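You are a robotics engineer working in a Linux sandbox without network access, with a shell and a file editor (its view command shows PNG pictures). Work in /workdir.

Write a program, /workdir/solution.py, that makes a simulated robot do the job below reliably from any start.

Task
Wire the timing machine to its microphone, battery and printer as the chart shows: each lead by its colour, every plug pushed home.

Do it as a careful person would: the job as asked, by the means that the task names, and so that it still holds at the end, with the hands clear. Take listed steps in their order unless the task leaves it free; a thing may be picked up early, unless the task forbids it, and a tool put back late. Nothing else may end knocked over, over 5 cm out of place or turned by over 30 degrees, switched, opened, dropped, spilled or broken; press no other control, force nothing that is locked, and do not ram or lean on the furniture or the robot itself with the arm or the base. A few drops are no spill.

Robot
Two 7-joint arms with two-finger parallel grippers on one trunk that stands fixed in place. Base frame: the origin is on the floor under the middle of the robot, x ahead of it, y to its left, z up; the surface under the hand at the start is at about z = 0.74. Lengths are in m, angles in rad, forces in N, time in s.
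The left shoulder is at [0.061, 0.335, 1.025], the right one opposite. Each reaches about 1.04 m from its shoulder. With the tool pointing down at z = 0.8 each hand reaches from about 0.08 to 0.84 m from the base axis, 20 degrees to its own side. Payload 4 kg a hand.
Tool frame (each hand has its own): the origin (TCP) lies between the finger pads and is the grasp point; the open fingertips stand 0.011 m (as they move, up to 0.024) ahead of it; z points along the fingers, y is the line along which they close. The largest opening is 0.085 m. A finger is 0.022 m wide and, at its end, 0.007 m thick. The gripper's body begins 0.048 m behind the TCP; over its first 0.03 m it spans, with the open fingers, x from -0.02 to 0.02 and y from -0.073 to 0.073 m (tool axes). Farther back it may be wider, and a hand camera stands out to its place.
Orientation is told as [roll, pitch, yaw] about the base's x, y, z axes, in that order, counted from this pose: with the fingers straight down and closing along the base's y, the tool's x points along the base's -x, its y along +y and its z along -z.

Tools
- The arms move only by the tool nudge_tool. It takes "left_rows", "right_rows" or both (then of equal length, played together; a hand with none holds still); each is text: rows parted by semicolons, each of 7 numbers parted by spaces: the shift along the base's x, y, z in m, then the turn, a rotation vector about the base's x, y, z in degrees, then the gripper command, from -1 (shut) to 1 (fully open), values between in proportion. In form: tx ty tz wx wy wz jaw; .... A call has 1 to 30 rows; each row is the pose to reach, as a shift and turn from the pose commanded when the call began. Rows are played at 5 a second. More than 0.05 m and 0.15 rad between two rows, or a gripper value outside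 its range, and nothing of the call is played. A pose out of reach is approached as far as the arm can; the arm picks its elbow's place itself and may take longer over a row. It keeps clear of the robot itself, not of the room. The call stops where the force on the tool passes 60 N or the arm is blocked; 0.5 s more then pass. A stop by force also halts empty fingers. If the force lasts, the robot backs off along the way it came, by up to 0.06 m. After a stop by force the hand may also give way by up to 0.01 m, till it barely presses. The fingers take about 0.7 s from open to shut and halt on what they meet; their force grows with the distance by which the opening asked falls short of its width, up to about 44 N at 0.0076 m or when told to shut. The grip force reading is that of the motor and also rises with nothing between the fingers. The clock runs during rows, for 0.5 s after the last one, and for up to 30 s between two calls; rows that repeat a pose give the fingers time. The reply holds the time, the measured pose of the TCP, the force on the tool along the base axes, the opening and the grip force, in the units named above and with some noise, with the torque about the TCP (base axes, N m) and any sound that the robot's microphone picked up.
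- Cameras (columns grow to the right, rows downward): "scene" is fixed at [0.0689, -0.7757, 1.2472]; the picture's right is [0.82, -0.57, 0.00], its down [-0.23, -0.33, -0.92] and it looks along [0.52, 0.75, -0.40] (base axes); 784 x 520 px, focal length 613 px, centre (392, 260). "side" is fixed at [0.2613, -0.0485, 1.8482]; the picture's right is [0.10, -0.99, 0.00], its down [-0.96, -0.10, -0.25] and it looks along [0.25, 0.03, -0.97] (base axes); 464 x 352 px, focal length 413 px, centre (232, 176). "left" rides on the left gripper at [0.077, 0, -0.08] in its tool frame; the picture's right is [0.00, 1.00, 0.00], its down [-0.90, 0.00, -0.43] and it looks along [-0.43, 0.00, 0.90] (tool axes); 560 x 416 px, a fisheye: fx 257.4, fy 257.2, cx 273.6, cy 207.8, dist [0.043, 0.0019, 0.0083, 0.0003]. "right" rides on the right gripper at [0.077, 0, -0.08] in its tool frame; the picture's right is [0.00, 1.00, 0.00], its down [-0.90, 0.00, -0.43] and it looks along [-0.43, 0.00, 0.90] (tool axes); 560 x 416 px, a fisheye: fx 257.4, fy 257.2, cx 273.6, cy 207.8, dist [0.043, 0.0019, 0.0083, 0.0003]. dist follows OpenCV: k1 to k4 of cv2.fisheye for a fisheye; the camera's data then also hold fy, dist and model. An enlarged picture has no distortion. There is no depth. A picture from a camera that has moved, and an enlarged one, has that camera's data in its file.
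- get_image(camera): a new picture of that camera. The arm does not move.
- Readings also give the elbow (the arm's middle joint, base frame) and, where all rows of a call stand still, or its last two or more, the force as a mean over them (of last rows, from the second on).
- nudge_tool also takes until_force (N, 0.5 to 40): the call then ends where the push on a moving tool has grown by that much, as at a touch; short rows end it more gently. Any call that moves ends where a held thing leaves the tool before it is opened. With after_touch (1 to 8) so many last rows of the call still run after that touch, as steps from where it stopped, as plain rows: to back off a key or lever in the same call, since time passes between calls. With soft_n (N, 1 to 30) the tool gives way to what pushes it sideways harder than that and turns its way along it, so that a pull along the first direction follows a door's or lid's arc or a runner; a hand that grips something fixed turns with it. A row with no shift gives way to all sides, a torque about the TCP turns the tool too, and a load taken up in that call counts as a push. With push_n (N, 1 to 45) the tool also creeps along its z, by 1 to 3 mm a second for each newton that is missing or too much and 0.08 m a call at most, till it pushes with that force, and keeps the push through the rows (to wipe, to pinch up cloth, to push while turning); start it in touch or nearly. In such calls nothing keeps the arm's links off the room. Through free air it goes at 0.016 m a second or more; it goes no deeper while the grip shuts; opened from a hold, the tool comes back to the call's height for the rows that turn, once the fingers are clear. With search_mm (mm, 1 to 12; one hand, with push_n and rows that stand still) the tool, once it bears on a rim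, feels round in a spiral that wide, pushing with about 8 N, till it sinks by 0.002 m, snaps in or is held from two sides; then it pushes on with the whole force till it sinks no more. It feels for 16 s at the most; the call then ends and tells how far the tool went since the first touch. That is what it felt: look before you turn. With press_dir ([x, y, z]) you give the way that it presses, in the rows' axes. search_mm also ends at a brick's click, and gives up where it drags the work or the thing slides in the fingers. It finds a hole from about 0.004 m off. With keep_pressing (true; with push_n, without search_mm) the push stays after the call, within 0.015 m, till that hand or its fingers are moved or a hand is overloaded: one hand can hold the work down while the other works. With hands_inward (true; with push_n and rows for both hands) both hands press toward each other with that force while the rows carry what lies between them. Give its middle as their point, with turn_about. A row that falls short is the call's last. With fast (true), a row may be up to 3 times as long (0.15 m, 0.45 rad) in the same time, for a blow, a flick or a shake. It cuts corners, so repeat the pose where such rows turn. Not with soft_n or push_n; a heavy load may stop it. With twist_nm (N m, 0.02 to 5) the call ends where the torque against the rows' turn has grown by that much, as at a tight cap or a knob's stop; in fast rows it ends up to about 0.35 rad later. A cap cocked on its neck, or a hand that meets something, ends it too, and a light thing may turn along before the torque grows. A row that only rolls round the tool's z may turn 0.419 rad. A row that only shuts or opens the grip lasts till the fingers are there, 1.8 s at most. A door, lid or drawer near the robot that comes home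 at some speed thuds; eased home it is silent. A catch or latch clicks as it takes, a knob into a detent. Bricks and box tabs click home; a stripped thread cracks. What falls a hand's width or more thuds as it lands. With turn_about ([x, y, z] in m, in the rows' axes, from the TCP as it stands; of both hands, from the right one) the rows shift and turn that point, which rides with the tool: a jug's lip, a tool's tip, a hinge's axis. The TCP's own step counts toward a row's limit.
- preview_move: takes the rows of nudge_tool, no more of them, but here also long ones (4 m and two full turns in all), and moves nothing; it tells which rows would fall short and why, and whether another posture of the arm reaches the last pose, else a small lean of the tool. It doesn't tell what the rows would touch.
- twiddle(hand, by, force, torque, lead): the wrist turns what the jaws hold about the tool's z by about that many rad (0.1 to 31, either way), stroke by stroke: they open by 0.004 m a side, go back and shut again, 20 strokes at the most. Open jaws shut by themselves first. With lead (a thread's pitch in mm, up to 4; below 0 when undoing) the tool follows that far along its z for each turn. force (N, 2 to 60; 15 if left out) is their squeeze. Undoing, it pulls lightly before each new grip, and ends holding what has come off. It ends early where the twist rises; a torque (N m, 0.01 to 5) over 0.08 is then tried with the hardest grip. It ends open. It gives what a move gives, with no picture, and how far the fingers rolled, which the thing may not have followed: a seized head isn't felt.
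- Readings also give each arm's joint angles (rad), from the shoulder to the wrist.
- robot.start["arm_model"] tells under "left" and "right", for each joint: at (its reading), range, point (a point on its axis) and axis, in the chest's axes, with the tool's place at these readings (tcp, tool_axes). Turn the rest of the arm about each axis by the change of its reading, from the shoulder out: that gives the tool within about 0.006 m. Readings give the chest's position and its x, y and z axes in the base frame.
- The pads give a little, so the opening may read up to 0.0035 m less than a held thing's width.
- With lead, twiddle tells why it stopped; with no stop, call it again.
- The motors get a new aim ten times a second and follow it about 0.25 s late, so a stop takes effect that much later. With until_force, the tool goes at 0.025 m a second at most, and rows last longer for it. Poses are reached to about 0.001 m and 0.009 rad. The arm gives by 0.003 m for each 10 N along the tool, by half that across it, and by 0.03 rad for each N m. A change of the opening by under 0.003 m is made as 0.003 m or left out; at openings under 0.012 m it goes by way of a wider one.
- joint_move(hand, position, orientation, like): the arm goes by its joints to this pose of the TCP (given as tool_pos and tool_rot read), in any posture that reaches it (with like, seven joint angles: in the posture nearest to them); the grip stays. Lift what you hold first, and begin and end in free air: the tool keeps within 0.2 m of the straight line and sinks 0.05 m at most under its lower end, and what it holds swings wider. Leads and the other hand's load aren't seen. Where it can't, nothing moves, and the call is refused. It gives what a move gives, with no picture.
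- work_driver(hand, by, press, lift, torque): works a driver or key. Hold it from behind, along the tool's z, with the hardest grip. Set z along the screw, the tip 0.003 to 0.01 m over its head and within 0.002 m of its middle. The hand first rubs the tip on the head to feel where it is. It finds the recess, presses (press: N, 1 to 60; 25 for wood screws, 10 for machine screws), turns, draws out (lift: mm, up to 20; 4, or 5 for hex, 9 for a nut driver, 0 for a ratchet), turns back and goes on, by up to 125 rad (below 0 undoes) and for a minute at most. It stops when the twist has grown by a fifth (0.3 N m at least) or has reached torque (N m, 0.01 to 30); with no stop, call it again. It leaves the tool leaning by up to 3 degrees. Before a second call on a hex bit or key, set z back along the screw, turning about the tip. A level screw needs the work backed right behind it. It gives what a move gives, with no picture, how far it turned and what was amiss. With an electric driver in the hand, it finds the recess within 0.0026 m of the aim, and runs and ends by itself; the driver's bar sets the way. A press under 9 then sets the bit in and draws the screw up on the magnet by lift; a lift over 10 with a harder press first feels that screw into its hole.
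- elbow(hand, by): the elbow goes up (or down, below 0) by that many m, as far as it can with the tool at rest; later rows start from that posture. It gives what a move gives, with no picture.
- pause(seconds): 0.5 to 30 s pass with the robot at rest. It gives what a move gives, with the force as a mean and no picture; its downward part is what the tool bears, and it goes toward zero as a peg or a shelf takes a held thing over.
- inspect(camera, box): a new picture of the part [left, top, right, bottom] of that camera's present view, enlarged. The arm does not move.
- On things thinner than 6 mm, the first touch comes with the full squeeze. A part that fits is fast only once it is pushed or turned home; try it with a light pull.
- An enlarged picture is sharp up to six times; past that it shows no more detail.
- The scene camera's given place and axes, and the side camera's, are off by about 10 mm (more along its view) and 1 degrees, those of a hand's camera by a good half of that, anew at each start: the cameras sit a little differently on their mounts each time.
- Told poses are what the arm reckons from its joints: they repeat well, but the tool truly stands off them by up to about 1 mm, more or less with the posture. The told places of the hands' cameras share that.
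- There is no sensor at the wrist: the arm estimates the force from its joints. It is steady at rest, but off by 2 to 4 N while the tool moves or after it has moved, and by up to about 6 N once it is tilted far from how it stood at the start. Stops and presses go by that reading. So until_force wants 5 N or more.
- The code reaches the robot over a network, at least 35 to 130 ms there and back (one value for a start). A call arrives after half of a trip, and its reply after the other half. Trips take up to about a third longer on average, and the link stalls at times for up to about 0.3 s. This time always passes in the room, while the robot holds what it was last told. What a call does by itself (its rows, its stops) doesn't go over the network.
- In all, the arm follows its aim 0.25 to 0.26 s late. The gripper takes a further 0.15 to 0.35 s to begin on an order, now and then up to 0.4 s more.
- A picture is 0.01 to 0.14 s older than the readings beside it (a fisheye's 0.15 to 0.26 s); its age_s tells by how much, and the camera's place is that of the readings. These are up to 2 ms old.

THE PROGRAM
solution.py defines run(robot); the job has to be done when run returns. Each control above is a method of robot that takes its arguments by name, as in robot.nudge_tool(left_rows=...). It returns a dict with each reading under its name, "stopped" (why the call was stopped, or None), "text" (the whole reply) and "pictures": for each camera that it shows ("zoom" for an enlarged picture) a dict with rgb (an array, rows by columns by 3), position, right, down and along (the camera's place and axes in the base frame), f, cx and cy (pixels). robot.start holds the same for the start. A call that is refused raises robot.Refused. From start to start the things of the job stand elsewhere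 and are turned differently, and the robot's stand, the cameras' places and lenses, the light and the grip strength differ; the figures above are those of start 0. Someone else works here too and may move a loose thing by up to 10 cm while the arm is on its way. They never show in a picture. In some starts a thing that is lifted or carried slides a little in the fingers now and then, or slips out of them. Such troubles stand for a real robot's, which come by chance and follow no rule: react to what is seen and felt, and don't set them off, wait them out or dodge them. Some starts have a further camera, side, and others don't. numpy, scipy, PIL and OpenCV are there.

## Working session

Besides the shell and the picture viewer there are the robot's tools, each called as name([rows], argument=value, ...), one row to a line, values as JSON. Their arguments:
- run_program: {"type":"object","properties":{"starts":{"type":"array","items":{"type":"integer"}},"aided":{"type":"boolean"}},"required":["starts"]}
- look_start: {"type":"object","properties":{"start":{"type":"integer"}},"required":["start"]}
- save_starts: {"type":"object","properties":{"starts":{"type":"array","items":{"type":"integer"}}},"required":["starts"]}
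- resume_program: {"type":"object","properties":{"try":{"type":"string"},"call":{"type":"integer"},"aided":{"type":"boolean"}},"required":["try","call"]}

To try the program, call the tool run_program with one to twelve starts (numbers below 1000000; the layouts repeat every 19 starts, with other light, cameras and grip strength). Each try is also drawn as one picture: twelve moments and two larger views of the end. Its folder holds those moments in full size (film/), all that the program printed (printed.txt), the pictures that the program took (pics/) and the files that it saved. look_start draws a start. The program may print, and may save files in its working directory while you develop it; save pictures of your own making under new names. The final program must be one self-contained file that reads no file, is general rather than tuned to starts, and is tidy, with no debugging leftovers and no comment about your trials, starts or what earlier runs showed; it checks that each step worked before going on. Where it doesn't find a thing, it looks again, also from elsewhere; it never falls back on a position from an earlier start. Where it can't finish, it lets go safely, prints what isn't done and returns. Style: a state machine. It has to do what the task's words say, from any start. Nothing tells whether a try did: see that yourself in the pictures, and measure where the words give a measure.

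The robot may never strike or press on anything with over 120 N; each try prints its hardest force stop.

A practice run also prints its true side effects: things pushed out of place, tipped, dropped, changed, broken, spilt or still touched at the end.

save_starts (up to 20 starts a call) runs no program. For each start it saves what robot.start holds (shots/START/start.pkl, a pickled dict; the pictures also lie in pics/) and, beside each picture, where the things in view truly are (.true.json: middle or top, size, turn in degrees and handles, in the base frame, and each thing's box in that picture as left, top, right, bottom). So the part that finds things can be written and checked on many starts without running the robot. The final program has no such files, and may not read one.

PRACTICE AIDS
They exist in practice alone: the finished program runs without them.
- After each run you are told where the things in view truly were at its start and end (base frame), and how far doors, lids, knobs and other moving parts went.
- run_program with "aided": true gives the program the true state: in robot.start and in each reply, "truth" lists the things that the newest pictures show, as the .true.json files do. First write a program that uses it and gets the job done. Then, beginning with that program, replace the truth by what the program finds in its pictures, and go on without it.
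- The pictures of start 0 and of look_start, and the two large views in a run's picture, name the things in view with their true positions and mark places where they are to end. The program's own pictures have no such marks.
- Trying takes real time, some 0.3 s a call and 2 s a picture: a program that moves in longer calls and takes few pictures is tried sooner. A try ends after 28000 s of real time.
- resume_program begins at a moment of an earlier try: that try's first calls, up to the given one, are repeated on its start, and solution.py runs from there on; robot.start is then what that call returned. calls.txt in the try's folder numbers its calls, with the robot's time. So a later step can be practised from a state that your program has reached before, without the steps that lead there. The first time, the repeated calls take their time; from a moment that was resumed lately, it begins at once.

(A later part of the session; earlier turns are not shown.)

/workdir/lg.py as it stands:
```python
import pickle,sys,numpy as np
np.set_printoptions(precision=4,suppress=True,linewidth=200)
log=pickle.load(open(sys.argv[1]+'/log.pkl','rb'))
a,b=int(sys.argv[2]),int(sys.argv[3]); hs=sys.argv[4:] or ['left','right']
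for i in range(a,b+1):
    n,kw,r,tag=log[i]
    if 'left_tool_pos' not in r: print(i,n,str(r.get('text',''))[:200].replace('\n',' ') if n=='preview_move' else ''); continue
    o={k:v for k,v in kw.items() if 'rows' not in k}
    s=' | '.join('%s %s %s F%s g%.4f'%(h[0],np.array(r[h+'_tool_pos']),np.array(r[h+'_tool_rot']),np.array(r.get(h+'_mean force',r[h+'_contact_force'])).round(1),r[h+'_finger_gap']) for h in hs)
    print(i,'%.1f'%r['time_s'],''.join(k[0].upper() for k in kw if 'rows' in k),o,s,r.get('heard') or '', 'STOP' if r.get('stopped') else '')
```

```bash
cd /workdir && grep -n "push_n\|keep_pressing" src_v2/*.py src_v1/*.py | cut -c1-220; for s in 0 1; do grep "brace\|  drive\|press\|== DRIVE\| locate " runs/010_start$s/dbg.txt | cut -c1-150 | sed -n 1,60p; echo; done
```

```text
src_v2/f_job.py:327:                    helper.go(push_n=BRACING_FORCE, press_dir=[0.0, 0.0, -1.0], keep_pressing=True)
src_v2/f_job.py:375:            hand.go(push_n=9, press_dir=ahead.tolist(), search_mm=3)
38 locate battery 5 [ 0.654 -0.159  0.113  0.   ] [8.423 0.72  5.66  0.004] 0.9414 0.1787
40 locate printer 5 [ 0.658 -0.294 -0.187 -0.   ] [ 7.653  1.043  8.284 -0.026] 0.9705 0.1597
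68 locate microphone 5 [ 0.628  0.235 -0.049  0.   ] [4.507 8.998 0.296 0.009] 0.9786 0.1857
78 locate timing machine 9 [ 0.632  0.038  0.055 -0.   ] [-1.491  0.279  0.386 -0.201] 0.9650 0.2692
95 brace unreachable [0.7   0.114 0.907] [ 0.091 -0.105 -0.99 ]
100 brace False [0.701 0.119 0.909] [ 0.058 -0.304 -0.951] [-0.768  0.595 -0.237] [ 0.124  0.481 -0.815] [-2.36  0.5  16.  ]
114 locate timing machine 8 [0.633 0.038 0.056 0.   ] [1.534 0.608 0.66  0.101] 0.9778 0.2621
125 brace False [ 0.706 -0.032  0.909] [ 0.236  0.2   -0.951] [-0.971  0.019 -0.237] [-0.077 -0.009 -0.096] [-3.01 -2.9  14.64]
131 locate timing machine 8 [0.633 0.038 0.055 0.   ] [ 0.334 -0.696 -0.729  0.155] 0.9795 0.3493
140 brace False [ 0.707 -0.033  0.909] [ 0.236  0.2   -0.951] [-0.971  0.02  -0.237] [-0.258 -0.063 -0.296] [-2.67 -1.29 14.38]
146 locate timing machine 8 [0.633 0.037 0.055 0.   ] [-0.254 -0.399 -0.183  0.087] 0.9812 0.2093
155 brace False [ 0.706 -0.033  0.909] [ 0.236  0.199 -0.951] [-0.971  0.021 -0.237] [-0.09   0.049  0.004] [-3.32 -2.72 13.81]
161 locate timing machine 8 [0.633 0.037 0.054 0.   ] [-0.045  0.26  -0.306  0.081] 0.9802 0.2604
164 locate microphone 5 [ 0.628  0.235 -0.048  0.   ] [0.289 0.224 0.848 0.02 ] 0.9791 0.2048
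192 locate microphone 3 [ 0.628  0.235 -0.051  0.   ] [-0.058 -0.261 -3.068  0.009] 0.9801 0.1954
201 brace True [0.64  0.189 0.836] [ 0.229  0.207 -0.951] [-0.228  0.961  0.155] [ 0.473 -0.001 -2.775] [-4.58 -5.93 19.54]
202 press view [-1.15   0.129  0.256  1.083 -0.256] 1.0000
208   drive 20 left 9.9 [ 1.703 -0.013 -1.1  ] [ 3.84  -0.874 -3.73 ] [-7.  -8.4 27.2] False stopped in row 8 (left hand): the force on the tool chang
209   drive 28 left 4.8 [ 6.865  0.853 -1.1  ] [ 5.159 -1.207 -4.03 ] [-3.2 -6.1 26.3] False stopped in row 11 (left hand): the force on the tool chan
210   drive 36 left -9.9 [21.541  1.707  0.   ] [26.1   -3.806 -9.66 ] [ 0.64 -2.78 26.68] False None
220 locate microphone 3 [ 0.636  0.235 -0.078  0.   ] [  7.756   0.062 -26.952   0.011] 0.9554 0.2295
229 brace True [0.647 0.189 0.836] [ 0.23   0.206 -0.951] [-0.223  0.963  0.155] [-0.642 -0.028 -2.375] [-5.22 -4.94 19.38]
230 press view [-1.223  0.73   0.184 -0.261 -0.258] 1.0000
236   drive 20 left 1.4 [ 1.204 -0.006 -0.2  ] [ 4.099  0.813 -0.71 ] [-8.1 -7.4 27.6] False stopped in row 8 (left hand): the force on the tool chang
237   drive 28 left -8.3 [10.828  1.351 -0.5  ] [22.517 -3.681 -2.94 ] [-2.08 -3.21 26.71] True None
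247 locate microphone 3 [ 0.64   0.236 -0.099  0.   ] [  4.445   0.692 -20.889   0.009] 0.9565 0.2316
250 locate microphone 3 [ 0.64   0.236 -0.097  0.   ] [ 0.318 -0.107  1.956  0.011] 0.9567 0.2644
280 locate microphone 2 [ 0.64   0.236 -0.096 -0.   ] [-0.273  0.617  1.471 -0.001] 0.9299 0.0345
291 brace True [0.661 0.292 0.835] [ 0.119 -0.733 -0.669] [-0.801 -0.469  0.372] [ 0.383  0.678 -3.547] [-7.17  1.19 20.92]
292 press view [-1.066  1.402 -0.419  3.282 10.722] 1.0000
298   drive 20 left 4.7 [0.957 0.494 0.   ] [ 3.981  0.704 -2.78 ] [-8.3  1.5 27.2] False stopped in row 10 (right hand): the force on the tool change
299   drive 28 left 4.1 [1.558 1.556 0.7  ] [ 4.042  1.111 -4.08 ] [-8.1  1.5 27.1] False stopped in row 11 (right hand): the force on the tool change
300   drive 36 left 0.4 [5.226 3.114 1.5  ] [-0.039  0.72  -3.88 ] [-5.  -0.4 27.7] False stopped in row 14 (right hand): the force on the tool change
301   drive 42 left -7.7 [13.383  5.002  1.7  ] [26.56  13.933 -9.59 ] [-0.59  0.71 27.13] False None
313 locate microphone 2 [ 0.649  0.236 -0.062  0.   ] [ 9.138 -0.393 34.055  0.001] 0.9305 0.0280
324 brace True [0.669 0.292 0.835] [ 0.121 -0.733 -0.669] [-0.8   -0.471  0.372] [ 0.183  0.09  -3.547] [-7.39 -0.95 21.58]
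325 press view [-1.408  1.557 -0.126 -5.079  3.921] 1.0000
331   drive 20 left 3.1 [2.137 4.34  1.   ] [ 2.11   1.683 -1.92 ] [-8.1 -1.  27.9] False stopped in row 11 (right hand): the force on the tool change
332   drive 28 left 1.7 [3.554 5.73  1.8  ] [ 3.538  1.271 -1.02 ] [-9.3  1.  28.6] False stopped in row 12 (right hand): the force on the tool change
333   drive 36 left -5.2 [10.503  6.76   1.6  ] [26.151 11.664 -7.34 ] [-1.01 -0.71 26.21] False None
334   drive 42 left -15.1 [20.391  7.271  2.5  ] [26.705 10.957 -6.32 ] [ 2.09 -0.1  26.73] False None
346 locate microphone 2 [ 0.663  0.238 -0.015 -0.   ] [14.023  2.102 46.601 -0.001] 0.9163 0.0289
357 brace False [0.676 0.294 0.836] [ 0.311 -0.675 -0.669] [-0.798  0.196 -0.569] [-0.446  1.286 -3.561] [-4.  -0.4 15.8]
365 locate microphone 2 [ 0.663  0.238 -0.013  0.   ] [0.128 0.17  1.661 0.   ] 0.9148 0.0048
368 locate timing machine 8 [0.633 0.037 0.055 0.   ] [ 0.207 -0.19   0.378  0.163] 0.9791 0.3023
389 brace True [ 0.706 -0.033  0.909] [ 0.236  0.199 -0.951] [-0.971  0.021 -0.237] [ 0.043  0.073 -0.096] [-1.79 -4.46 20.47]
393   drive 20 left 1.4 [ 8.598 -0.271  0.3  ] [-1.906  0.665  1.16 ] [-2.2 -5.4 27.3] False stopped in row 10 (left hand): the force on the tool chan
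394   drive 28 left -0.9 [10.889 -0.497  0.3  ] [ 2.005 -1.051 -0.74 ] [-2.  -5.3 27.1] True stopped in row 11 (left hand): the force on the tool chan
404 locate timing machine 6 [0.633 0.037 0.055 0.   ] [-0.187 -0.203  0.217  0.066] 0.9687 0.2403
407 locate timing machine 6 [0.633 0.037 0.055 0.   ] [-0.262  0.347  0.408  0.044] 0.9692 0.1777
420 locate battery 5 [ 0.654 -0.16   0.112 -0.   ] [-0.276 -0.815 -0.551 -0.025] 0.9424 0.2749
437 brace unreachable [ 0.734 -0.183  0.835] [ 0.102  0.095 -0.99 ]
438 brace unreachable [ 0.735 -0.188  0.837] [ 0.091  0.295 -0.951]
439 brace unreachable [ 0.735 -0.184  0.835] [ 0.074  0.118 -0.99 ]
440 brace unreachable [ 0.734 -0.182  0.836] [ 0.123  0.065 -0.99 ]
441 brace unreachable [ 0.734 -0.183  0.836] [ 0.102  0.095 -0.99 ]
442 brace unreachable [ 0.733 -0.192  0.837] [ 0.138  0.449 -0.883]
443 brace unreachable [ 0.736 -0.184  0.836] [ 0.041  0.133 -0.99 ]
444 brace unreachable [ 0.733 -0.187  0.836] [ 0.164  0.262 -0.951]
449 brace False [ 0.735 -0.188  0.837] [ 0.091  0.295 -0.951] [-0.063  0.955  0.29 ] [-0.229  0.203 -0.036] [-3.97 -2.34 15.98]

38 locate battery 5 [ 0.589 -0.04  -0.026  0.   ] [ 7.173 -5.769  4.402  0.002] 0.9452 0.1971
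40 locate printer 5 [ 0.576 -0.192  0.001 -0.   ] [ 1.631 -6.099  2.678 -0.046] 0.9723 0.3000
68 locate microphone 5 [ 0.559  0.339 -0.033 -0.   ] [ 9.544 -5.519  1.103 -0.013] 0.9779 0.1697
80 locate timing machine 9 [0.578 0.146 0.101 0.   ] [-0.589 -0.284  2.577  0.19 ] 0.9636 0.3201
91 locate timing machine 9 [0.578 0.147 0.102 0.   ] [-0.183  0.313  0.818  0.122] 0.9648 0.2874
113 brace True [0.643 0.226 0.907] [ 0.105 -0.091 -0.99 ] [-0.75   0.647 -0.139] [-0.64   0.252 -0.033] [-3.86  1.86 17.  ]
120   drive 20 left 9.1 [16.628  0.409 -0.2  ] [ 2.364  1.98  -0.9  ] [-5.2  2.7 27.6] False stopped in row 15 (right hand): the force on the tool cha
121   drive 28 left -3.0 [28.718  0.679 -0.3  ] [-1.217 -1.574 -0.7  ] [-3.9  1.6 27.3] True stopped in row 15 (right hand): the force on the tool cha
133 locate timing machine 8 [0.579 0.147 0.089 0.   ] [  1.698   0.687 -12.767   0.059] 0.9821 0.2148
136 locate microphone 5 [ 0.558  0.339 -0.032 -0.   ] [-0.398  0.377  1.767 -0.013] 0.9782 0.1874
166 locate microphone 3 [ 0.559  0.339 -0.034  0.   ] [ 0.55   0.157 -2.511  0.007] 0.9828 0.1666
171 brace unreachable [0.564 0.294 0.836] [ 0.575  0.219 -0.788]
177 brace False [0.561 0.292 0.833] [ 0.695  0.264 -0.669] [ 0.241 -0.962 -0.129] [-0.022  0.387 -4.473] [-7.32 -5.11 15.48]
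183 locate microphone 3 [ 0.558  0.339 -0.035  0.   ] [-0.54  -0.206 -0.502  0.004] 0.9840 0.1359
188 brace unreachable [0.563 0.293 0.836] [ 0.575  0.219 -0.788]
189 brace unreachable [0.56  0.292 0.835] [ 0.695  0.264 -0.669]
192 locate microphone 3 [ 0.559  0.339 -0.035  0.   ] [ 0.348 -0.222 -0.204  0.006] 0.9821 0.1669
197 brace unreachable [0.564 0.293 0.836] [ 0.576  0.219 -0.788]
198 brace unreachable [0.561 0.292 0.835] [ 0.695  0.264 -0.669]
201 locate microphone 3 [ 0.559  0.339 -0.034  0.   ] [-0.107  0.17   0.87   0.007] 0.9820 0.1710
204 locate microphone 3 [ 0.559  0.339 -0.033  0.   ] [0.155 0.269 0.578 0.005] 0.9831 0.1258
233 locate microphone 2 [ 0.559  0.339 -0.032 -0.   ] [-0.042 -0.023  1.711 -0.002] 0.9599 0.0650
241 brace unreachable [0.574 0.396 0.836] [ 0.252 -0.699 -0.669]
246 brace True [0.574 0.396 0.835] [ 0.252 -0.699 -0.669] [-0.701 -0.608  0.372] [ 0.111  0.376 -3.787] [-6.24 -0.55 21.73]
247 press view [-0.834  0.038 -0.061  1.188 16.619] 1.0000
253   drive 20 left 3.6 [ 4.068  4.231 -0.7  ] [19.248  3.86  -2.81 ] [-6.09  0.38 27.26] False None
254   drive 28 left -1.0 [ 8.682  3.876 -0.2  ] [ 0.407  2.954 -1.41 ] [-2.9  0.3 28.7] False stopped in row 6 (right hand): the force on the tool cha
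255   drive 36 left -2.9 [10.578  4.036 -0.3  ] [25.409 15.291 -7.66 ] [-1.14  0.24 27.6 ] False None
256   drive 42 left -13.4 [21.044  5.268 -1.   ] [25.314 15.148 -6.12 ] [ 4.33  3.4  26.48] False None
268 locate microphone 2 [ 0.575  0.339  0.053 -0.   ] [15.872 -0.81  84.738 -0.002] 0.9517 0.0476
276 brace unreachable [0.586 0.396 0.836] [ 0.252 -0.699 -0.669]
281 brace True [0.586 0.396 0.835] [ 0.252 -0.699 -0.669] [-0.702 -0.608  0.372] [-0.661  0.226 -4.087] [-6.67 -1.25 22.65]
282 press view [-1.066  0.398  0.202 -5.539 12.681] 1.0000
288   drive 20 left 2.9 [ 1.232  4.341 -0.7  ] [ 5.007  1.697 -0.79 ] [-7.3 -1.5 28.7] False stopped in row 9 (right hand): the force on the tool chan
289   drive 28 left 2.6 [ 1.548  4.624 -0.3  ] [ 4.561  2.722 -1.99 ] [-7.4 -1.1 28.9] False stopped in row 11 (right hand): the force on the tool cha
290   drive 36 left -0.6 [ 4.686  5.259 -0.1  ] [ 1.349  0.689 -0.99 ] [-4.6  1.3 26. ] False stopped in row 12 (right hand): the force on the tool ch
291   drive 42 left -7.4 [11.483  6.9   -0.9  ] [27.972 13.984 -7.67 ] [ 0.47  2.37 26.28] False None
303 locate microphone 2 [ 0.582  0.34   0.08  -0.   ] [ 7.446  1.532 26.964 -0.004] 0.9472 0.0993
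311 brace unreachable [0.593 0.398 0.836] [ 0.254 -0.699 -0.669]
316 brace True [0.593 0.398 0.835] [ 0.254 -0.699 -0.669] [-0.7   -0.61   0.372] [-0.249  0.544 -3.887] [-6.35 -1.12 21.96]
317 press view [-0.54   0.188  0.395 -4.212 16.239] 1.0000
323   drive 20 left 2.9 [ 1.289  4.812 -1.1  ] [ 1.12   3.331 -0.61 ] [-8.2 -0.7 28.1] False stopped in row 11 (right hand): the force on the tool cha
324   drive 28 left 2.8 [ 1.313  5.111 -1.   ] [ 2.906  3.087 -0.21 ] [-8.7 -0.6 28. ] False stopped in row 10 (right hand): the force on the tool cha
325   drive 36 left -0.2 [ 4.3    6.075 -0.9  ] [ 2.687  4.108 -0.61 ] [-4.6  0.  28.1] False stopped in row 14 (right hand): the force on the tool ch
326   drive 42 left -9.3 [13.439  7.449 -1.7  ] [26.952 15.072 -7.14 ] [ 2.23  2.6  26.51] False None
338 locate microphone 2 [ 0.592  0.344  0.106 -0.   ] [10.017  3.421 25.858 -0.002] 0.9447 0.0511
341 locate timing machine 8 [0.579 0.147 0.091 0.   ] [-0.626 -0.141  1.505  0.028] 0.9830 0.1847
362 brace False [0.634 0.075 0.908] [ 0.048  0.305 -0.951] [-0.999 -0.009 -0.054] [-0.038 -0.632 -1.517] [-5.37 -3.99 14.39]
379 locate timing machine 6 [ 0.578  0.148  0.091 -0.   ] [-0.175  0.506  0.004 -0.015] 0.9730 0.2308
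388 brace False [0.633 0.075 0.908] [ 0.048  0.305 -0.951] [-0.999 -0.01  -0.054] [ 0.631 -0.738 -1.517] [-5.01 -3.12 15.5 ]
394 locate timing machine 6 [0.579 0.147 0.091 0.   ] [ 0.29  -0.449  0.696  0.025] 0.9718 0.1309
403 brace False [0.634 0.075 0.908] [ 0.048  0.305 -0.951] [-0.999 -0.009 -0.054] [ 0.501 -0.429 -1.517] [-7.04 -3.73 14.83]
409 locate timing machine 6 [0.579 0.147 0.09  0.   ] [ 0.43  -0.042 -1.605  0.058] 0.9701 0.2228
418 brace False [0.634 0.075 0.908] [ 0.048  0.305 -0.951] [-0.999 -0.009 -0.054] [ 0.179 -0.397 -1.617] [-5.85 -3.21 13.39]
424 locate timing machine 6 [0.579 0.147 0.09  0.   ] [-0.463  0.011  0.073  0.015] 0.9728 0.1618
427 locate battery 5 [ 0.59  -0.039 -0.029  0.   ] [ 1.022  0.396 -3.044  0.046] 0.9495 0.2779
448 brace True [ 0.668 -0.075  0.836] [ 0.051  0.129 -0.99 ] [-0.877 -0.469 -0.107] [ 0.237  0.166 -0.637] [-6.93 -3.29 20.81]
452   drive 20 left 0.2 [ 7.194  0.309 -0.3  ] [ 4.041 -0.663 -1.94 ] [-8.5 -4.1 27.9] True stopped in row 10 (left hand): the force on the tool chang
462 locate battery 4 [ 0.589 -0.039 -0.031  0.   ] [-0.614  0.149 -1.99   0.002] 0.9433 0.1911
465 locate timing machine 6 [ 0.578  0.147  0.092 -0.   ] [-0.327  0.004  1.604 -0.047] 0.9730 0.1913
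```

```bash
cd /workdir && python3 lg.py runs/010_start0 199 211 | cut -c1-260; python3 lg.py runs/010_start0 289 302 | cut -c1-260; grep -n "BRACING_FORCE" src_v2/f_job.py
```

```text
199 281.0 R {'until_force': 12} l [0.5653 0.2639 0.8257] [ 0.002 -0.614 -0.047] F[ 2.   0.  -1.1] g0.0188 | r [0.6403 0.1891 0.8438] [ 0.272  0.155 -1.337] F[1.  0.3 2.5] g0.0000  
200 283.6 R {'until_force': 9} l [0.5652 0.2639 0.8258] [ 0.002 -0.614 -0.047] F[ 2.1 -0.  -1.2] g0.0188 | r [0.641  0.1892 0.8333] [ 0.281  0.15  -1.335] F[-0.3 -1.8  8.7] g0.0000  
201 284.7 R {'push_n': 28, 'press_dir': [0.0, 0.0, -1.0], 'keep_pressing': True} l [0.5649 0.2634 0.8258] [ 0.002 -0.616 -0.047] F[ 2.1 -0.  -1.1] g0.0188 | r [0.6408 0.1891 0.8333] [ 0.288  0.15  -1.336] F[-4.6 -5.9 19.5] g0.0000  
202 inspect 
203 286.0 L {} l [0.5635 0.2638 0.8253] [ 0.002 -0.616 -0.047] F[ 2.6  0.7 -1.2] g0.0188 | r [0.6408 0.1892 0.8333] [ 0.29   0.149 -1.337] F[-6.8 -7.9 26.1] g0.0000  
204 287.9 L {'until_force': 9} l [0.563  0.2642 0.8071] [ 0.    -0.604 -0.054] F[ 1.3 -1.3 -1. ] g0.0188 | r [0.6408 0.1892 0.8333] [ 0.29   0.149 -1.337] F[-7.2 -8.3 27.2] g0.0000  
205 289.9 L {'until_force': 7} l [0.565  0.2641 0.8012] [-0.005 -0.613 -0.051] F[ 1.9 -0.9 -2.5] g0.0188 | r [0.6408 0.1892 0.8333] [ 0.29   0.149 -1.337] F[-7.2 -8.3 27.3] g0.0000  
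206 291.6 L {} l [0.5645 0.2641 0.8017] [-0.005 -0.613 -0.051] F[ 2.2 -0.4 -2.6] g0.0024 | r [0.6408 0.1892 0.8333] [ 0.29   0.149 -1.337] F[-7.2 -8.3 27.3] g0.0000  
207 292.8 L {} l [0.5638 0.2641 0.8013] [ 0.002 -0.607 -0.045] F[ 2.1 -0.2 -1.9] g0.0024 | r [0.6408 0.1892 0.8333] [ 0.29   0.149 -1.337] F[-7.2 -8.3 27.3] g0.0000  
208 295.0 L {'until_force': np.float64(20.144880777969245)} l [0.5655 0.264  0.8002] [ 0.009 -0.595 -0.051] F[-1.9  0.2  1.2] g0.0024 | r [0.6408 0.1892 0.8333] [ 0.29   0.149 -1.337] F[-7.  -8.4 27.2] g0.0000  STOP
209 297.8 L {'until_force': np.float64(24.160101606268114)} l [0.5707 0.2646 0.8002] [ 0.005 -0.592 -0.047] F[-3.2  0.6  1.5] g0.0024 | r [0.6425 0.19   0.8336] [ 0.297  0.152 -1.339] F[-3.2 -6.1 26.3] g0.0000  STOP
210 301.3 L {'until_force': np.float64(30.841294195205393)} l [0.5854 0.2647 0.8013] [ 0.011 -0.59  -0.049] F[-24.    4.3   7.1] g0.0024 | r [0.6448 0.1904 0.8335] [ 0.307  0.155 -1.339] F[ 0.6 -2.8 26.7] g0.0000  
211 303.1 L {} l [0.5837 0.2649 0.8004] [ 0.007 -0.604 -0.052] F[-7.   1.3  3.2] g0.0024 | r [0.6449 0.1904 0.8335] [ 0.305  0.155 -1.339] F[-0.1 -3.1 27.4] g0.0000  
289 423.4 L {'until_force': 12} l [0.6609 0.2922 0.8423] [-0.758  0.38   0.536] F[-1.  -1.   3.1] g0.0000 | r [0.5837 0.203  0.8237] [ 0.276 -0.262 -0.169] F[3.5 0.8 0.8] g0.0188  
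290 425.9 L {'until_force': 9} l [0.6616 0.2923 0.8316] [-0.777  0.378  0.522] F[-3.2 -0.   8.4] g0.0000 | r [0.5836 0.203  0.8238] [ 0.276 -0.262 -0.169] F[3.5 0.9 0.7] g0.0188  
291 427.1 L {'push_n': 28, 'press_dir': [0.0, 0.0, -1.0], 'keep_pressing': True} l [0.6614 0.2925 0.8314] [-0.791  0.375  0.516] F[-7.2  1.2 20.9] g0.0000 | r [0.5832 0.203  0.8241] [ 0.276 -0.262 -0.171] F[3.5 0.9 0.7] g0.0188  
292 inspect 
293 428.3 R {} l [0.6614 0.2926 0.8314] [-0.792  0.375  0.515] F[-8.6  1.6 27.4] g0.0000 | r [0.5829 0.2045 0.8239] [ 0.27  -0.251 -0.169] F[2.6 1.3 1.6] g0.0188  
294 430.5 R {'until_force': 9} l [0.6614 0.2926 0.8314] [-0.792  0.375  0.515] F[-8.6  1.6 27.5] g0.0000 | r [0.5844 0.2095 0.8049] [ 0.272 -0.252 -0.161] F[1.3 1.5 0.9] g0.0188  
295 432.4 R {'until_force': 7} l [0.6614 0.2926 0.8314] [-0.792  0.375  0.515] F[-8.5  1.6 27.4] g0.0000 | r [0.5834 0.2109 0.798 ] [ 0.272 -0.252 -0.161] F[ 0.6 -0.5  1.8] g0.0188  
296 434.2 R {} l [0.6614 0.2926 0.8314] [-0.792  0.375  0.515] F[-8.5  1.5 27.4] g0.0000 | r [0.5834 0.2105 0.7996] [ 0.274 -0.254 -0.161] F[-0.2 -0.2  2.7] g0.0028  
297 435.3 R {} l [0.6614 0.2926 0.8314] [-0.792  0.375  0.515] F[-8.4  1.6 27.3] g0.0000 | r [0.5835 0.2109 0.7992] [ 0.265 -0.251 -0.167] F[-1.4 -1.5  3.5] g0.0028  
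298 437.9 R {'until_force': np.float64(18.085792679504415)} l [0.6614 0.2926 0.8314] [-0.792  0.375  0.515] F[-8.3  1.5 27.2] g0.0000 | r [0.5845 0.2113 0.7992] [ 0.26  -0.239 -0.164] F[-3.4 -0.8  4.6] g0.0032  STOP
299 440.6 R {'until_force': np.float64(24.019041118800217)} l [0.6614 0.2926 0.8314] [-0.792  0.375  0.515] F[-8.1  1.5 27.1] g0.0000 | r [0.5852 0.2123 0.7999] [ 0.249 -0.225 -0.147] F[-3.5 -1.2  5.9] g0.0028  STOP
300 444.0 R {'until_force': np.float64(31.957733943539615)} l [0.6636 0.2932 0.8312] [-0.794  0.369  0.52 ] F[-5.  -0.4 27.7] g0.0000 | r [0.589  0.2135 0.8007] [ 0.23  -0.197 -0.131] F[ 0.6 -1.2  5.7] g0.0024  STOP
301 447.8 R {'until_force': 40.0} l [0.6656 0.2943 0.8312] [-0.796  0.365  0.524] F[-0.6  0.7 27.1] g0.0000 | r [0.5973 0.2146 0.8009] [ 0.222 -0.171 -0.115] F[-27.1 -11.8  11.4] g0.0024  
302 449.5 R {} l [0.6656 0.2943 0.8312] [-0.796  0.365  0.524] F[-0.9  0.9 27.4] g0.0000 | r [0.5968 0.2143 0.8007] [ 0.232 -0.187 -0.122] F[-11.5  -4.1   6.8] g0.0024  
10:BRACING_FORCE = 28
327:                    helper.go(push_n=BRACING_FORCE, press_dir=[0.0, 0.0, -1.0], keep_pressing=True)
328:                    self.braced = helper.force[2] > 0.6 * BRACING_FORCE
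```

```bash
cd /workdir && cat > solution.py <<'E'
import numpy as np
np.set_printoptions(precision=4,suppress=True,linewidth=200)
def show(t,r):
    print(t,'%.1f'%r['time_s'],' | '.join('%s %s F%s'%(h[0],np.array(r[h+'_tool_pos']),np.array(r.get(h+'_mean force',r[h+'_contact_force'])).round(1)) for h in ('left','right')),r.get('heard') or '',(r.get('stopped') or '')[:70])
def rows(v,n,rest):
    return ';'.join('%.5f %.5f %.5f 0 0 0 -1'%tuple(np.array(v)*s) for s in [i/n for i in range(1,n+1)]+[1]*rest)
def run(robot):
    show('start',robot.start)
    h=np.array([np.cos(-0.075),np.sin(-0.075),0])
    d=-0.37*h+[0,0,-0.93]
    r=robot.nudge_tool(left_rows=rows([0,0,0],1,6),push_n=43,press_dir=d.tolist(),keep_pressing=True); show('press',r); print(r['text'][:300])
    show('pause',robot.pause(seconds=1.0))
    for f in (22,30,38):
        r=robot.nudge_tool(right_rows=rows(h*(0.011+f/1700),14,2),until_force=f); show('drive %d'%f,r)
        if 'snap' in str(r.get('heard')): break
    r=robot.nudge_tool(right_rows=rows(h*(0.016),8,2),until_force=20); show('last',r)
    show('pause',robot.pause(seconds=1.0))
    r=robot.nudge_tool(left_rows=rows([0,0,0],1,1)); show('left still',r)
    r=robot.nudge_tool(left_rows=rows([0,0,0.01],2,1)); show('left up',r)
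    r=robot.nudge_tool(left_rows=rows([0,0,0.02],2,1)); show('left up',r)
E
```

```text
(no output)
```

resume_program(try="011_start0", call=211, aided=true)

```text
start 0: the program ran to its end; ended at 364 s after 10 calls; force stops 0; side effects: tm mic is still touched; tm yellow lead a is still touched; picture: runs/012_start0/film.png
truly, at the start (base frame, m): yellow lead middle [0.413, 0.278, 0.743]; yellow plug middle [0.522, 0.316, 0.746], turned -92.0 degrees; yellow plug middle [0.519, 0.232, 0.746], turned -92.0 degrees; blue lead middle [0.414, 0.135, 0.743]; blue plug middle [0.526, 0.153, 0.746], turned -103.0 degrees; blue plug middle [0.508, 0.071, 0.746], turned -103.0 degrees; red lead middle [0.422, -0.05, 0.743]; red plug middle [0.511, 0.018, 0.746], turned -74.0 degrees; red plug middle [0.533, -0.063, 0.746], turned -74.0 degrees; white lead middle [0.43, -0.166, 0.743]; white plug middle [0.536, -0.129, 0.745], turned -93.0 degrees; white plug middle [0.532, -0.213, 0.745], turned -93.0 degrees; green lead middle [0.357, -0.309, 0.742]; green plug middle [0.452, -0.248, 0.746], turned -80.0 degrees; green plug middle [0.467, -0.331, 0.746], turned -80.0 degrees; battery pack middle [0.714, -0.152, 0.775], turned -84.0 degrees
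truly, at the end (base frame, m): yellow lead middle [0.532, 0.193, 0.762]; yellow plug middle [0.637, 0.263, 0.78], turned -95.0 degrees; yellow plug middle [0.63, 0.116, 0.78], turned -89.0 degrees; blue lead middle [0.414, 0.135, 0.743]; blue plug middle [0.526, 0.153, 0.746], turned -103.0 degrees; blue plug middle [0.508, 0.071, 0.746], turned -103.0 degrees; red lead middle [0.422, -0.05, 0.743]; red plug middle [0.511, 0.018, 0.746], turned -74.0 degrees; red plug middle [0.533, -0.063, 0.746], turned -74.0 degrees; white lead middle [0.43, -0.166, 0.743]; white plug middle [0.536, -0.129, 0.745], turned -93.0 degrees; white plug middle [0.532, -0.213, 0.745], turned -93.0 degrees; green lead middle [0.357, -0.309, 0.742]; green plug middle [0.452, -0.248, 0.746], turned -80.0 degrees; green plug middle [0.467, -0.331, 0.746], turned -80.0 degrees; microphone stand middle [0.701, 0.232, 0.797], turned -94.0 degrees
start 345.5 l [0.7028 0.2513 0.8782] F[ 0.6 -3.   2. ] | r [0.6135 0.2592 0.8012] F[2.8 0.9 2.7]  stopped in row 8 (left hand): the force on the tool changed by as much
press 347.4 l [0.7015 0.2513 0.8781] F[ 7.  -2.3 24.8] | r [0.6135 0.2591 0.8013] F[3.5 1.1 2. ]  
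time_s: 347.4
left_tool_pos: [0.7015, 0.2513, 0.8781]
left_tool_rot: [-0.148, 0.078, 1.061]
left_contact_force: [11.5, -3.1, 38.5]
left_mean force: [6.99, -2.3, 24.8]
left_still pressing with: 43
left_moment: [0.36, -0.45, -0.11]
left_finger_gap: 0.0
left_grip_force: 32.5
left_joint angles: [-0.34, 
pause 349.0 l [0.7015 0.2513 0.8781] F[12.  -2.3 39.5] | r [0.6135 0.2591 0.8013] F[4.2 1.2 2. ]  
drive 22 351.6 l [0.7015 0.2513 0.8781] F[12.  -2.2 39.4] | r [0.6141 0.2598 0.801 ] F[1.9 0.8 1.9]  stopped in row 10 (right hand): the force on the tool changed by as mu
drive 30 354.3 l [0.7015 0.2513 0.8781] F[12.1 -2.  39.3] | r [0.6148 0.2603 0.8011] F[ 0.7 -1.2  2.1]  stopped in row 11 (right hand): the force on the tool changed by as mu
drive 38 357.3 l [0.7015 0.2513 0.8781] F[11.6 -2.6 39.7] | r [0.6201 0.2598 0.8005] F[4.5 0.7 1. ]  stopped in row 12 (right hand): the force on the tool changed by as mu
last 359.4 l [0.7014 0.2513 0.8781] F[12.1 -2.1 39.9] | r [0.6204 0.2602 0.8004] F[ 0.6 -2.   2.6]  stopped in row 8 (right hand): the force on the tool changed by as muc
pause 361.0 l [0.7014 0.2513 0.8781] F[12.  -2.3 39.8] | r [0.6204 0.2602 0.8004] F[ 0.8 -2.1  3. ]  
left still 361.9 l [0.7014 0.2513 0.8781] F[12.  -2.3 39.8] | r [0.6204 0.2602 0.8004] F[ 0.8 -2.2  3. ]  
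left up 363.1 l [0.7007 0.2516 0.8782] F[12.7 -3.8 28.9] | r [0.6204 0.2602 0.8004] F[ 0.2 -2.8  3.4]  
left up 364.2 l [0.6905 0.2524 0.8778] F[ 2.  -0.3  6.7] | r [0.6204 0.2602 0.8004] F[-0.1 -3.   3.9]
```

```bash
cd /workdir && cat > x1.py <<'E'
import numpy as np
np.set_printoptions(precision=4,suppress=True,linewidth=200)
def F(r,h): return np.array(r.get(h+'_mean force',r[h+'_contact_force']))
def show(t,r,h='right',o='left'):
    print(t,'%s %s F%s M%s | F%s'%(np.array(r[h+'_tool_pos']),np.array(r[h+'_tool_rot']),F(r,h).round(1),np.array(r[h+'_moment']),F(r,o).round(1)),r.get('heard') or '',(r.get('stopped') or '')[:70])
def rows(v,n,rest,w=(0,0,0),g=-1):
    return ';'.join('%.5f %.5f %.5f %.4f %.4f %.4f %.3f'%(*(np.array([*v,*w])*s),g) for s in [i/n for i in range(1,n+1)]+[1]*rest)
def truth(robot,cam='right',col='yellow plug'):
    t=robot.get_image(camera=cam)['truth']
    print('   ',[(x['name'],x['centre'],x['yaw']) for x in t if x['name']==col and x['centre'][1]>0.2 or 'microphone' in x['name']])
E
cat x1.py - > solution.py <<'E'
def run(robot):
    show('start',robot.start)
    h=np.array([np.cos(-0.075),np.sin(-0.075),0])
    d=-0.37*h+[0,0,-0.93]
    r=robot.nudge_tool(left_rows=rows([0,0,0],1,6),push_n=43,press_dir=d.tolist(),keep_pressing=True); show('press',r)
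    r=robot.pause(seconds=1.0); show('pause',r); f0=F(r,'right'); truth(robot)
    for i in range(4):
        r=robot.nudge_tool(right_rows=rows(h*0.004,2,3)); show('push',r)
    truth(robot)
    for i in range(9):
        f=F(r,'right')-f0; lat=f-(f@h)*h
        r=robot.nudge_tool(right_rows=rows(lat*0.0004+h*0.002*(i>2)*(-f@h<36),2,3)); show('null',r)
        if i%3==2: truth(robot)
E
```

```text
(no output)
```

resume_program(try="011_start0", call=211, aided=true)

```text
start 0: the program ran to its end; ended at 370 s after 20 calls; force stops 0; side effects: tm mic is still touched; tm yellow lead a is still touched; picture: runs/013_start0/film.png
truly, at the start (base frame, m): yellow lead middle [0.413, 0.278, 0.743]; yellow plug middle [0.522, 0.316, 0.746], turned -92.0 degrees; yellow plug middle [0.519, 0.232, 0.746], turned -92.0 degrees; blue lead middle [0.414, 0.135, 0.743]; blue plug middle [0.526, 0.153, 0.746], turned -103.0 degrees; blue plug middle [0.508, 0.071, 0.746], turned -103.0 degrees; red lead middle [0.422, -0.05, 0.743]; red plug middle [0.511, 0.018, 0.746], turned -74.0 degrees; red plug middle [0.533, -0.063, 0.746], turned -74.0 degrees; white lead middle [0.43, -0.166, 0.743]; white plug middle [0.536, -0.129, 0.745], turned -93.0 degrees; white plug middle [0.532, -0.213, 0.745], turned -93.0 degrees; green lead middle [0.357, -0.309, 0.742]; green plug middle [0.452, -0.248, 0.746], turned -80.0 degrees; green plug middle [0.467, -0.331, 0.746], turned -80.0 degrees; battery pack middle [0.714, -0.152, 0.775], turned -84.0 degrees
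truly, at the end (base frame, m): yellow lead middle [0.536, 0.194, 0.762]; yellow plug middle [0.643, 0.262, 0.78], turned -94.0 degrees; yellow plug middle [0.63, 0.116, 0.78], turned -89.0 degrees; blue lead middle [0.414, 0.135, 0.743]; blue plug middle [0.526, 0.153, 0.746], turned -103.0 degrees; blue plug middle [0.508, 0.071, 0.746], turned -103.0 degrees; red lead middle [0.422, -0.05, 0.743]; red plug middle [0.511, 0.018, 0.746], turned -74.0 degrees; red plug middle [0.533, -0.063, 0.746], turned -74.0 degrees; white lead middle [0.43, -0.166, 0.743]; white plug middle [0.536, -0.129, 0.745], turned -93.0 degrees; white plug middle [0.532, -0.213, 0.745], turned -93.0 degrees; green lead middle [0.357, -0.309, 0.742]; green plug middle [0.452, -0.248, 0.746], turned -80.0 degrees; green plug middle [0.467, -0.331, 0.746], turned -80.0 degrees; microphone stand middle [0.701, 0.232, 0.797], turned -94.0 degrees
start [0.6135 0.2592 0.8012] [ 0.279 -0.458 -0.197] F[2.8 0.9 2.7] M[-0.05  0.4   0.11] | F[ 0.6 -3.   2. ]  stopped in row 8 (left hand): the force on the tool changed by as much
press [0.6135 0.2591 0.8013] [ 0.281 -0.455 -0.197] F[3.5 1.1 2. ] M[-0.05  0.46  0.11] | F[ 7.  -2.3 24.8]  
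pause [0.6135 0.2591 0.8013] [ 0.281 -0.455 -0.197] F[4.2 1.2 2. ] M[-0.06  0.48  0.11] | F[12.  -2.3 39.5]  
    [('yellow plug', [0.634, 0.263, 0.78], -94.0), ('microphone stand', [0.701, 0.232, 0.797], -94.0)]
push [0.6136 0.2593 0.8015] [ 0.276 -0.452 -0.197] F[-1.7 -2.1  2.3] M[-0.1   0.5  -0.01] | F[12.3 -2.2 39.4]  
push [0.6136 0.2598 0.8015] [ 0.272 -0.445 -0.192] F[-7.1 -4.5  2.9] M[-0.11  0.6  -0.02] | F[12.5 -2.1 39.2]  
push [0.6139 0.26   0.8011] [ 0.269 -0.44  -0.183] F[-11.1  -6.    4.1] M[-0.12  0.65  0.22] | F[12.8 -2.2 39. ]  
push [0.6141 0.2601 0.8011] [ 0.264 -0.435 -0.18 ] F[-16.7  -8.8   6.6] M[-0.2   0.78  0.2 ] | F[13.  -2.2 38.8]  
    [('yellow plug', [0.634, 0.263, 0.78], -95.0), ('microphone stand', [0.701, 0.232, 0.797], -94.0)]
null [0.6147 0.2595 0.801 ] [ 0.276 -0.435 -0.18 ] F[-11.4   0.2   1.8] M[0.03 0.67 0.25] | F[12.6 -2.2 39.2]  
null [0.6147 0.2595 0.801 ] [ 0.276 -0.435 -0.18 ] F[-11.4   0.5   1.6] M[0.03 0.66 0.25] | F[12.6 -2.3 39.2]  
null [0.6148 0.2591 0.8012] [ 0.277 -0.436 -0.178] F[-10.7   2.1   1.4] M[0.09 0.62 0.25] | F[12.5 -2.3 39.2]  
    [('yellow plug', [0.634, 0.263, 0.78], -95.0), ('microphone stand', [0.701, 0.232, 0.797], -94.0)]
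null [0.6158 0.2593 0.8012] [ 0.277 -0.435 -0.178] F[-12.    1.3   1.8] M[0.12 0.58 0.29] | F[12.6 -2.3 39.2]  
null [0.6181 0.2588 0.8012] [ 0.279 -0.436 -0.18 ] F[-12.7   1.6   2. ] M[-0.04  0.54  0.18] | F[12.6 -2.3 39.1]  
null [0.6202 0.2588 0.8013] [ 0.279 -0.436 -0.18 ] F[-12.8   1.8   1. ] M[-0.05  0.38  0.15] | F[12.6 -2.3 39.2]  
    [('yellow plug', [0.64, 0.263, 0.78], -95.0), ('microphone stand', [0.701, 0.232, 0.797], -94.0)]
null [0.6212 0.2584 0.8012] [ 0.279 -0.436 -0.177] F[-12.7   2.7   1.2] M[-0.08  0.47  0.25] | F[12.6 -2.4 39.2]  
null [0.6235 0.2586 0.8014] [ 0.279 -0.436 -0.178] F[-12.1   2.8   1.6] M[-0.06  0.58  0.26] | F[12.6 -2.4 39.1] snap 
null [0.6239 0.2586 0.8015] [ 0.278 -0.435 -0.177] F[-15.3   0.8   3.4] M[-0.18  0.64  0.19] | F[12.7 -2.3 39. ]  
    [('yellow plug', [0.643, 0.262, 0.78], -94.0), ('microphone stand', [0.701, 0.232, 0.797], -94.0)]
```

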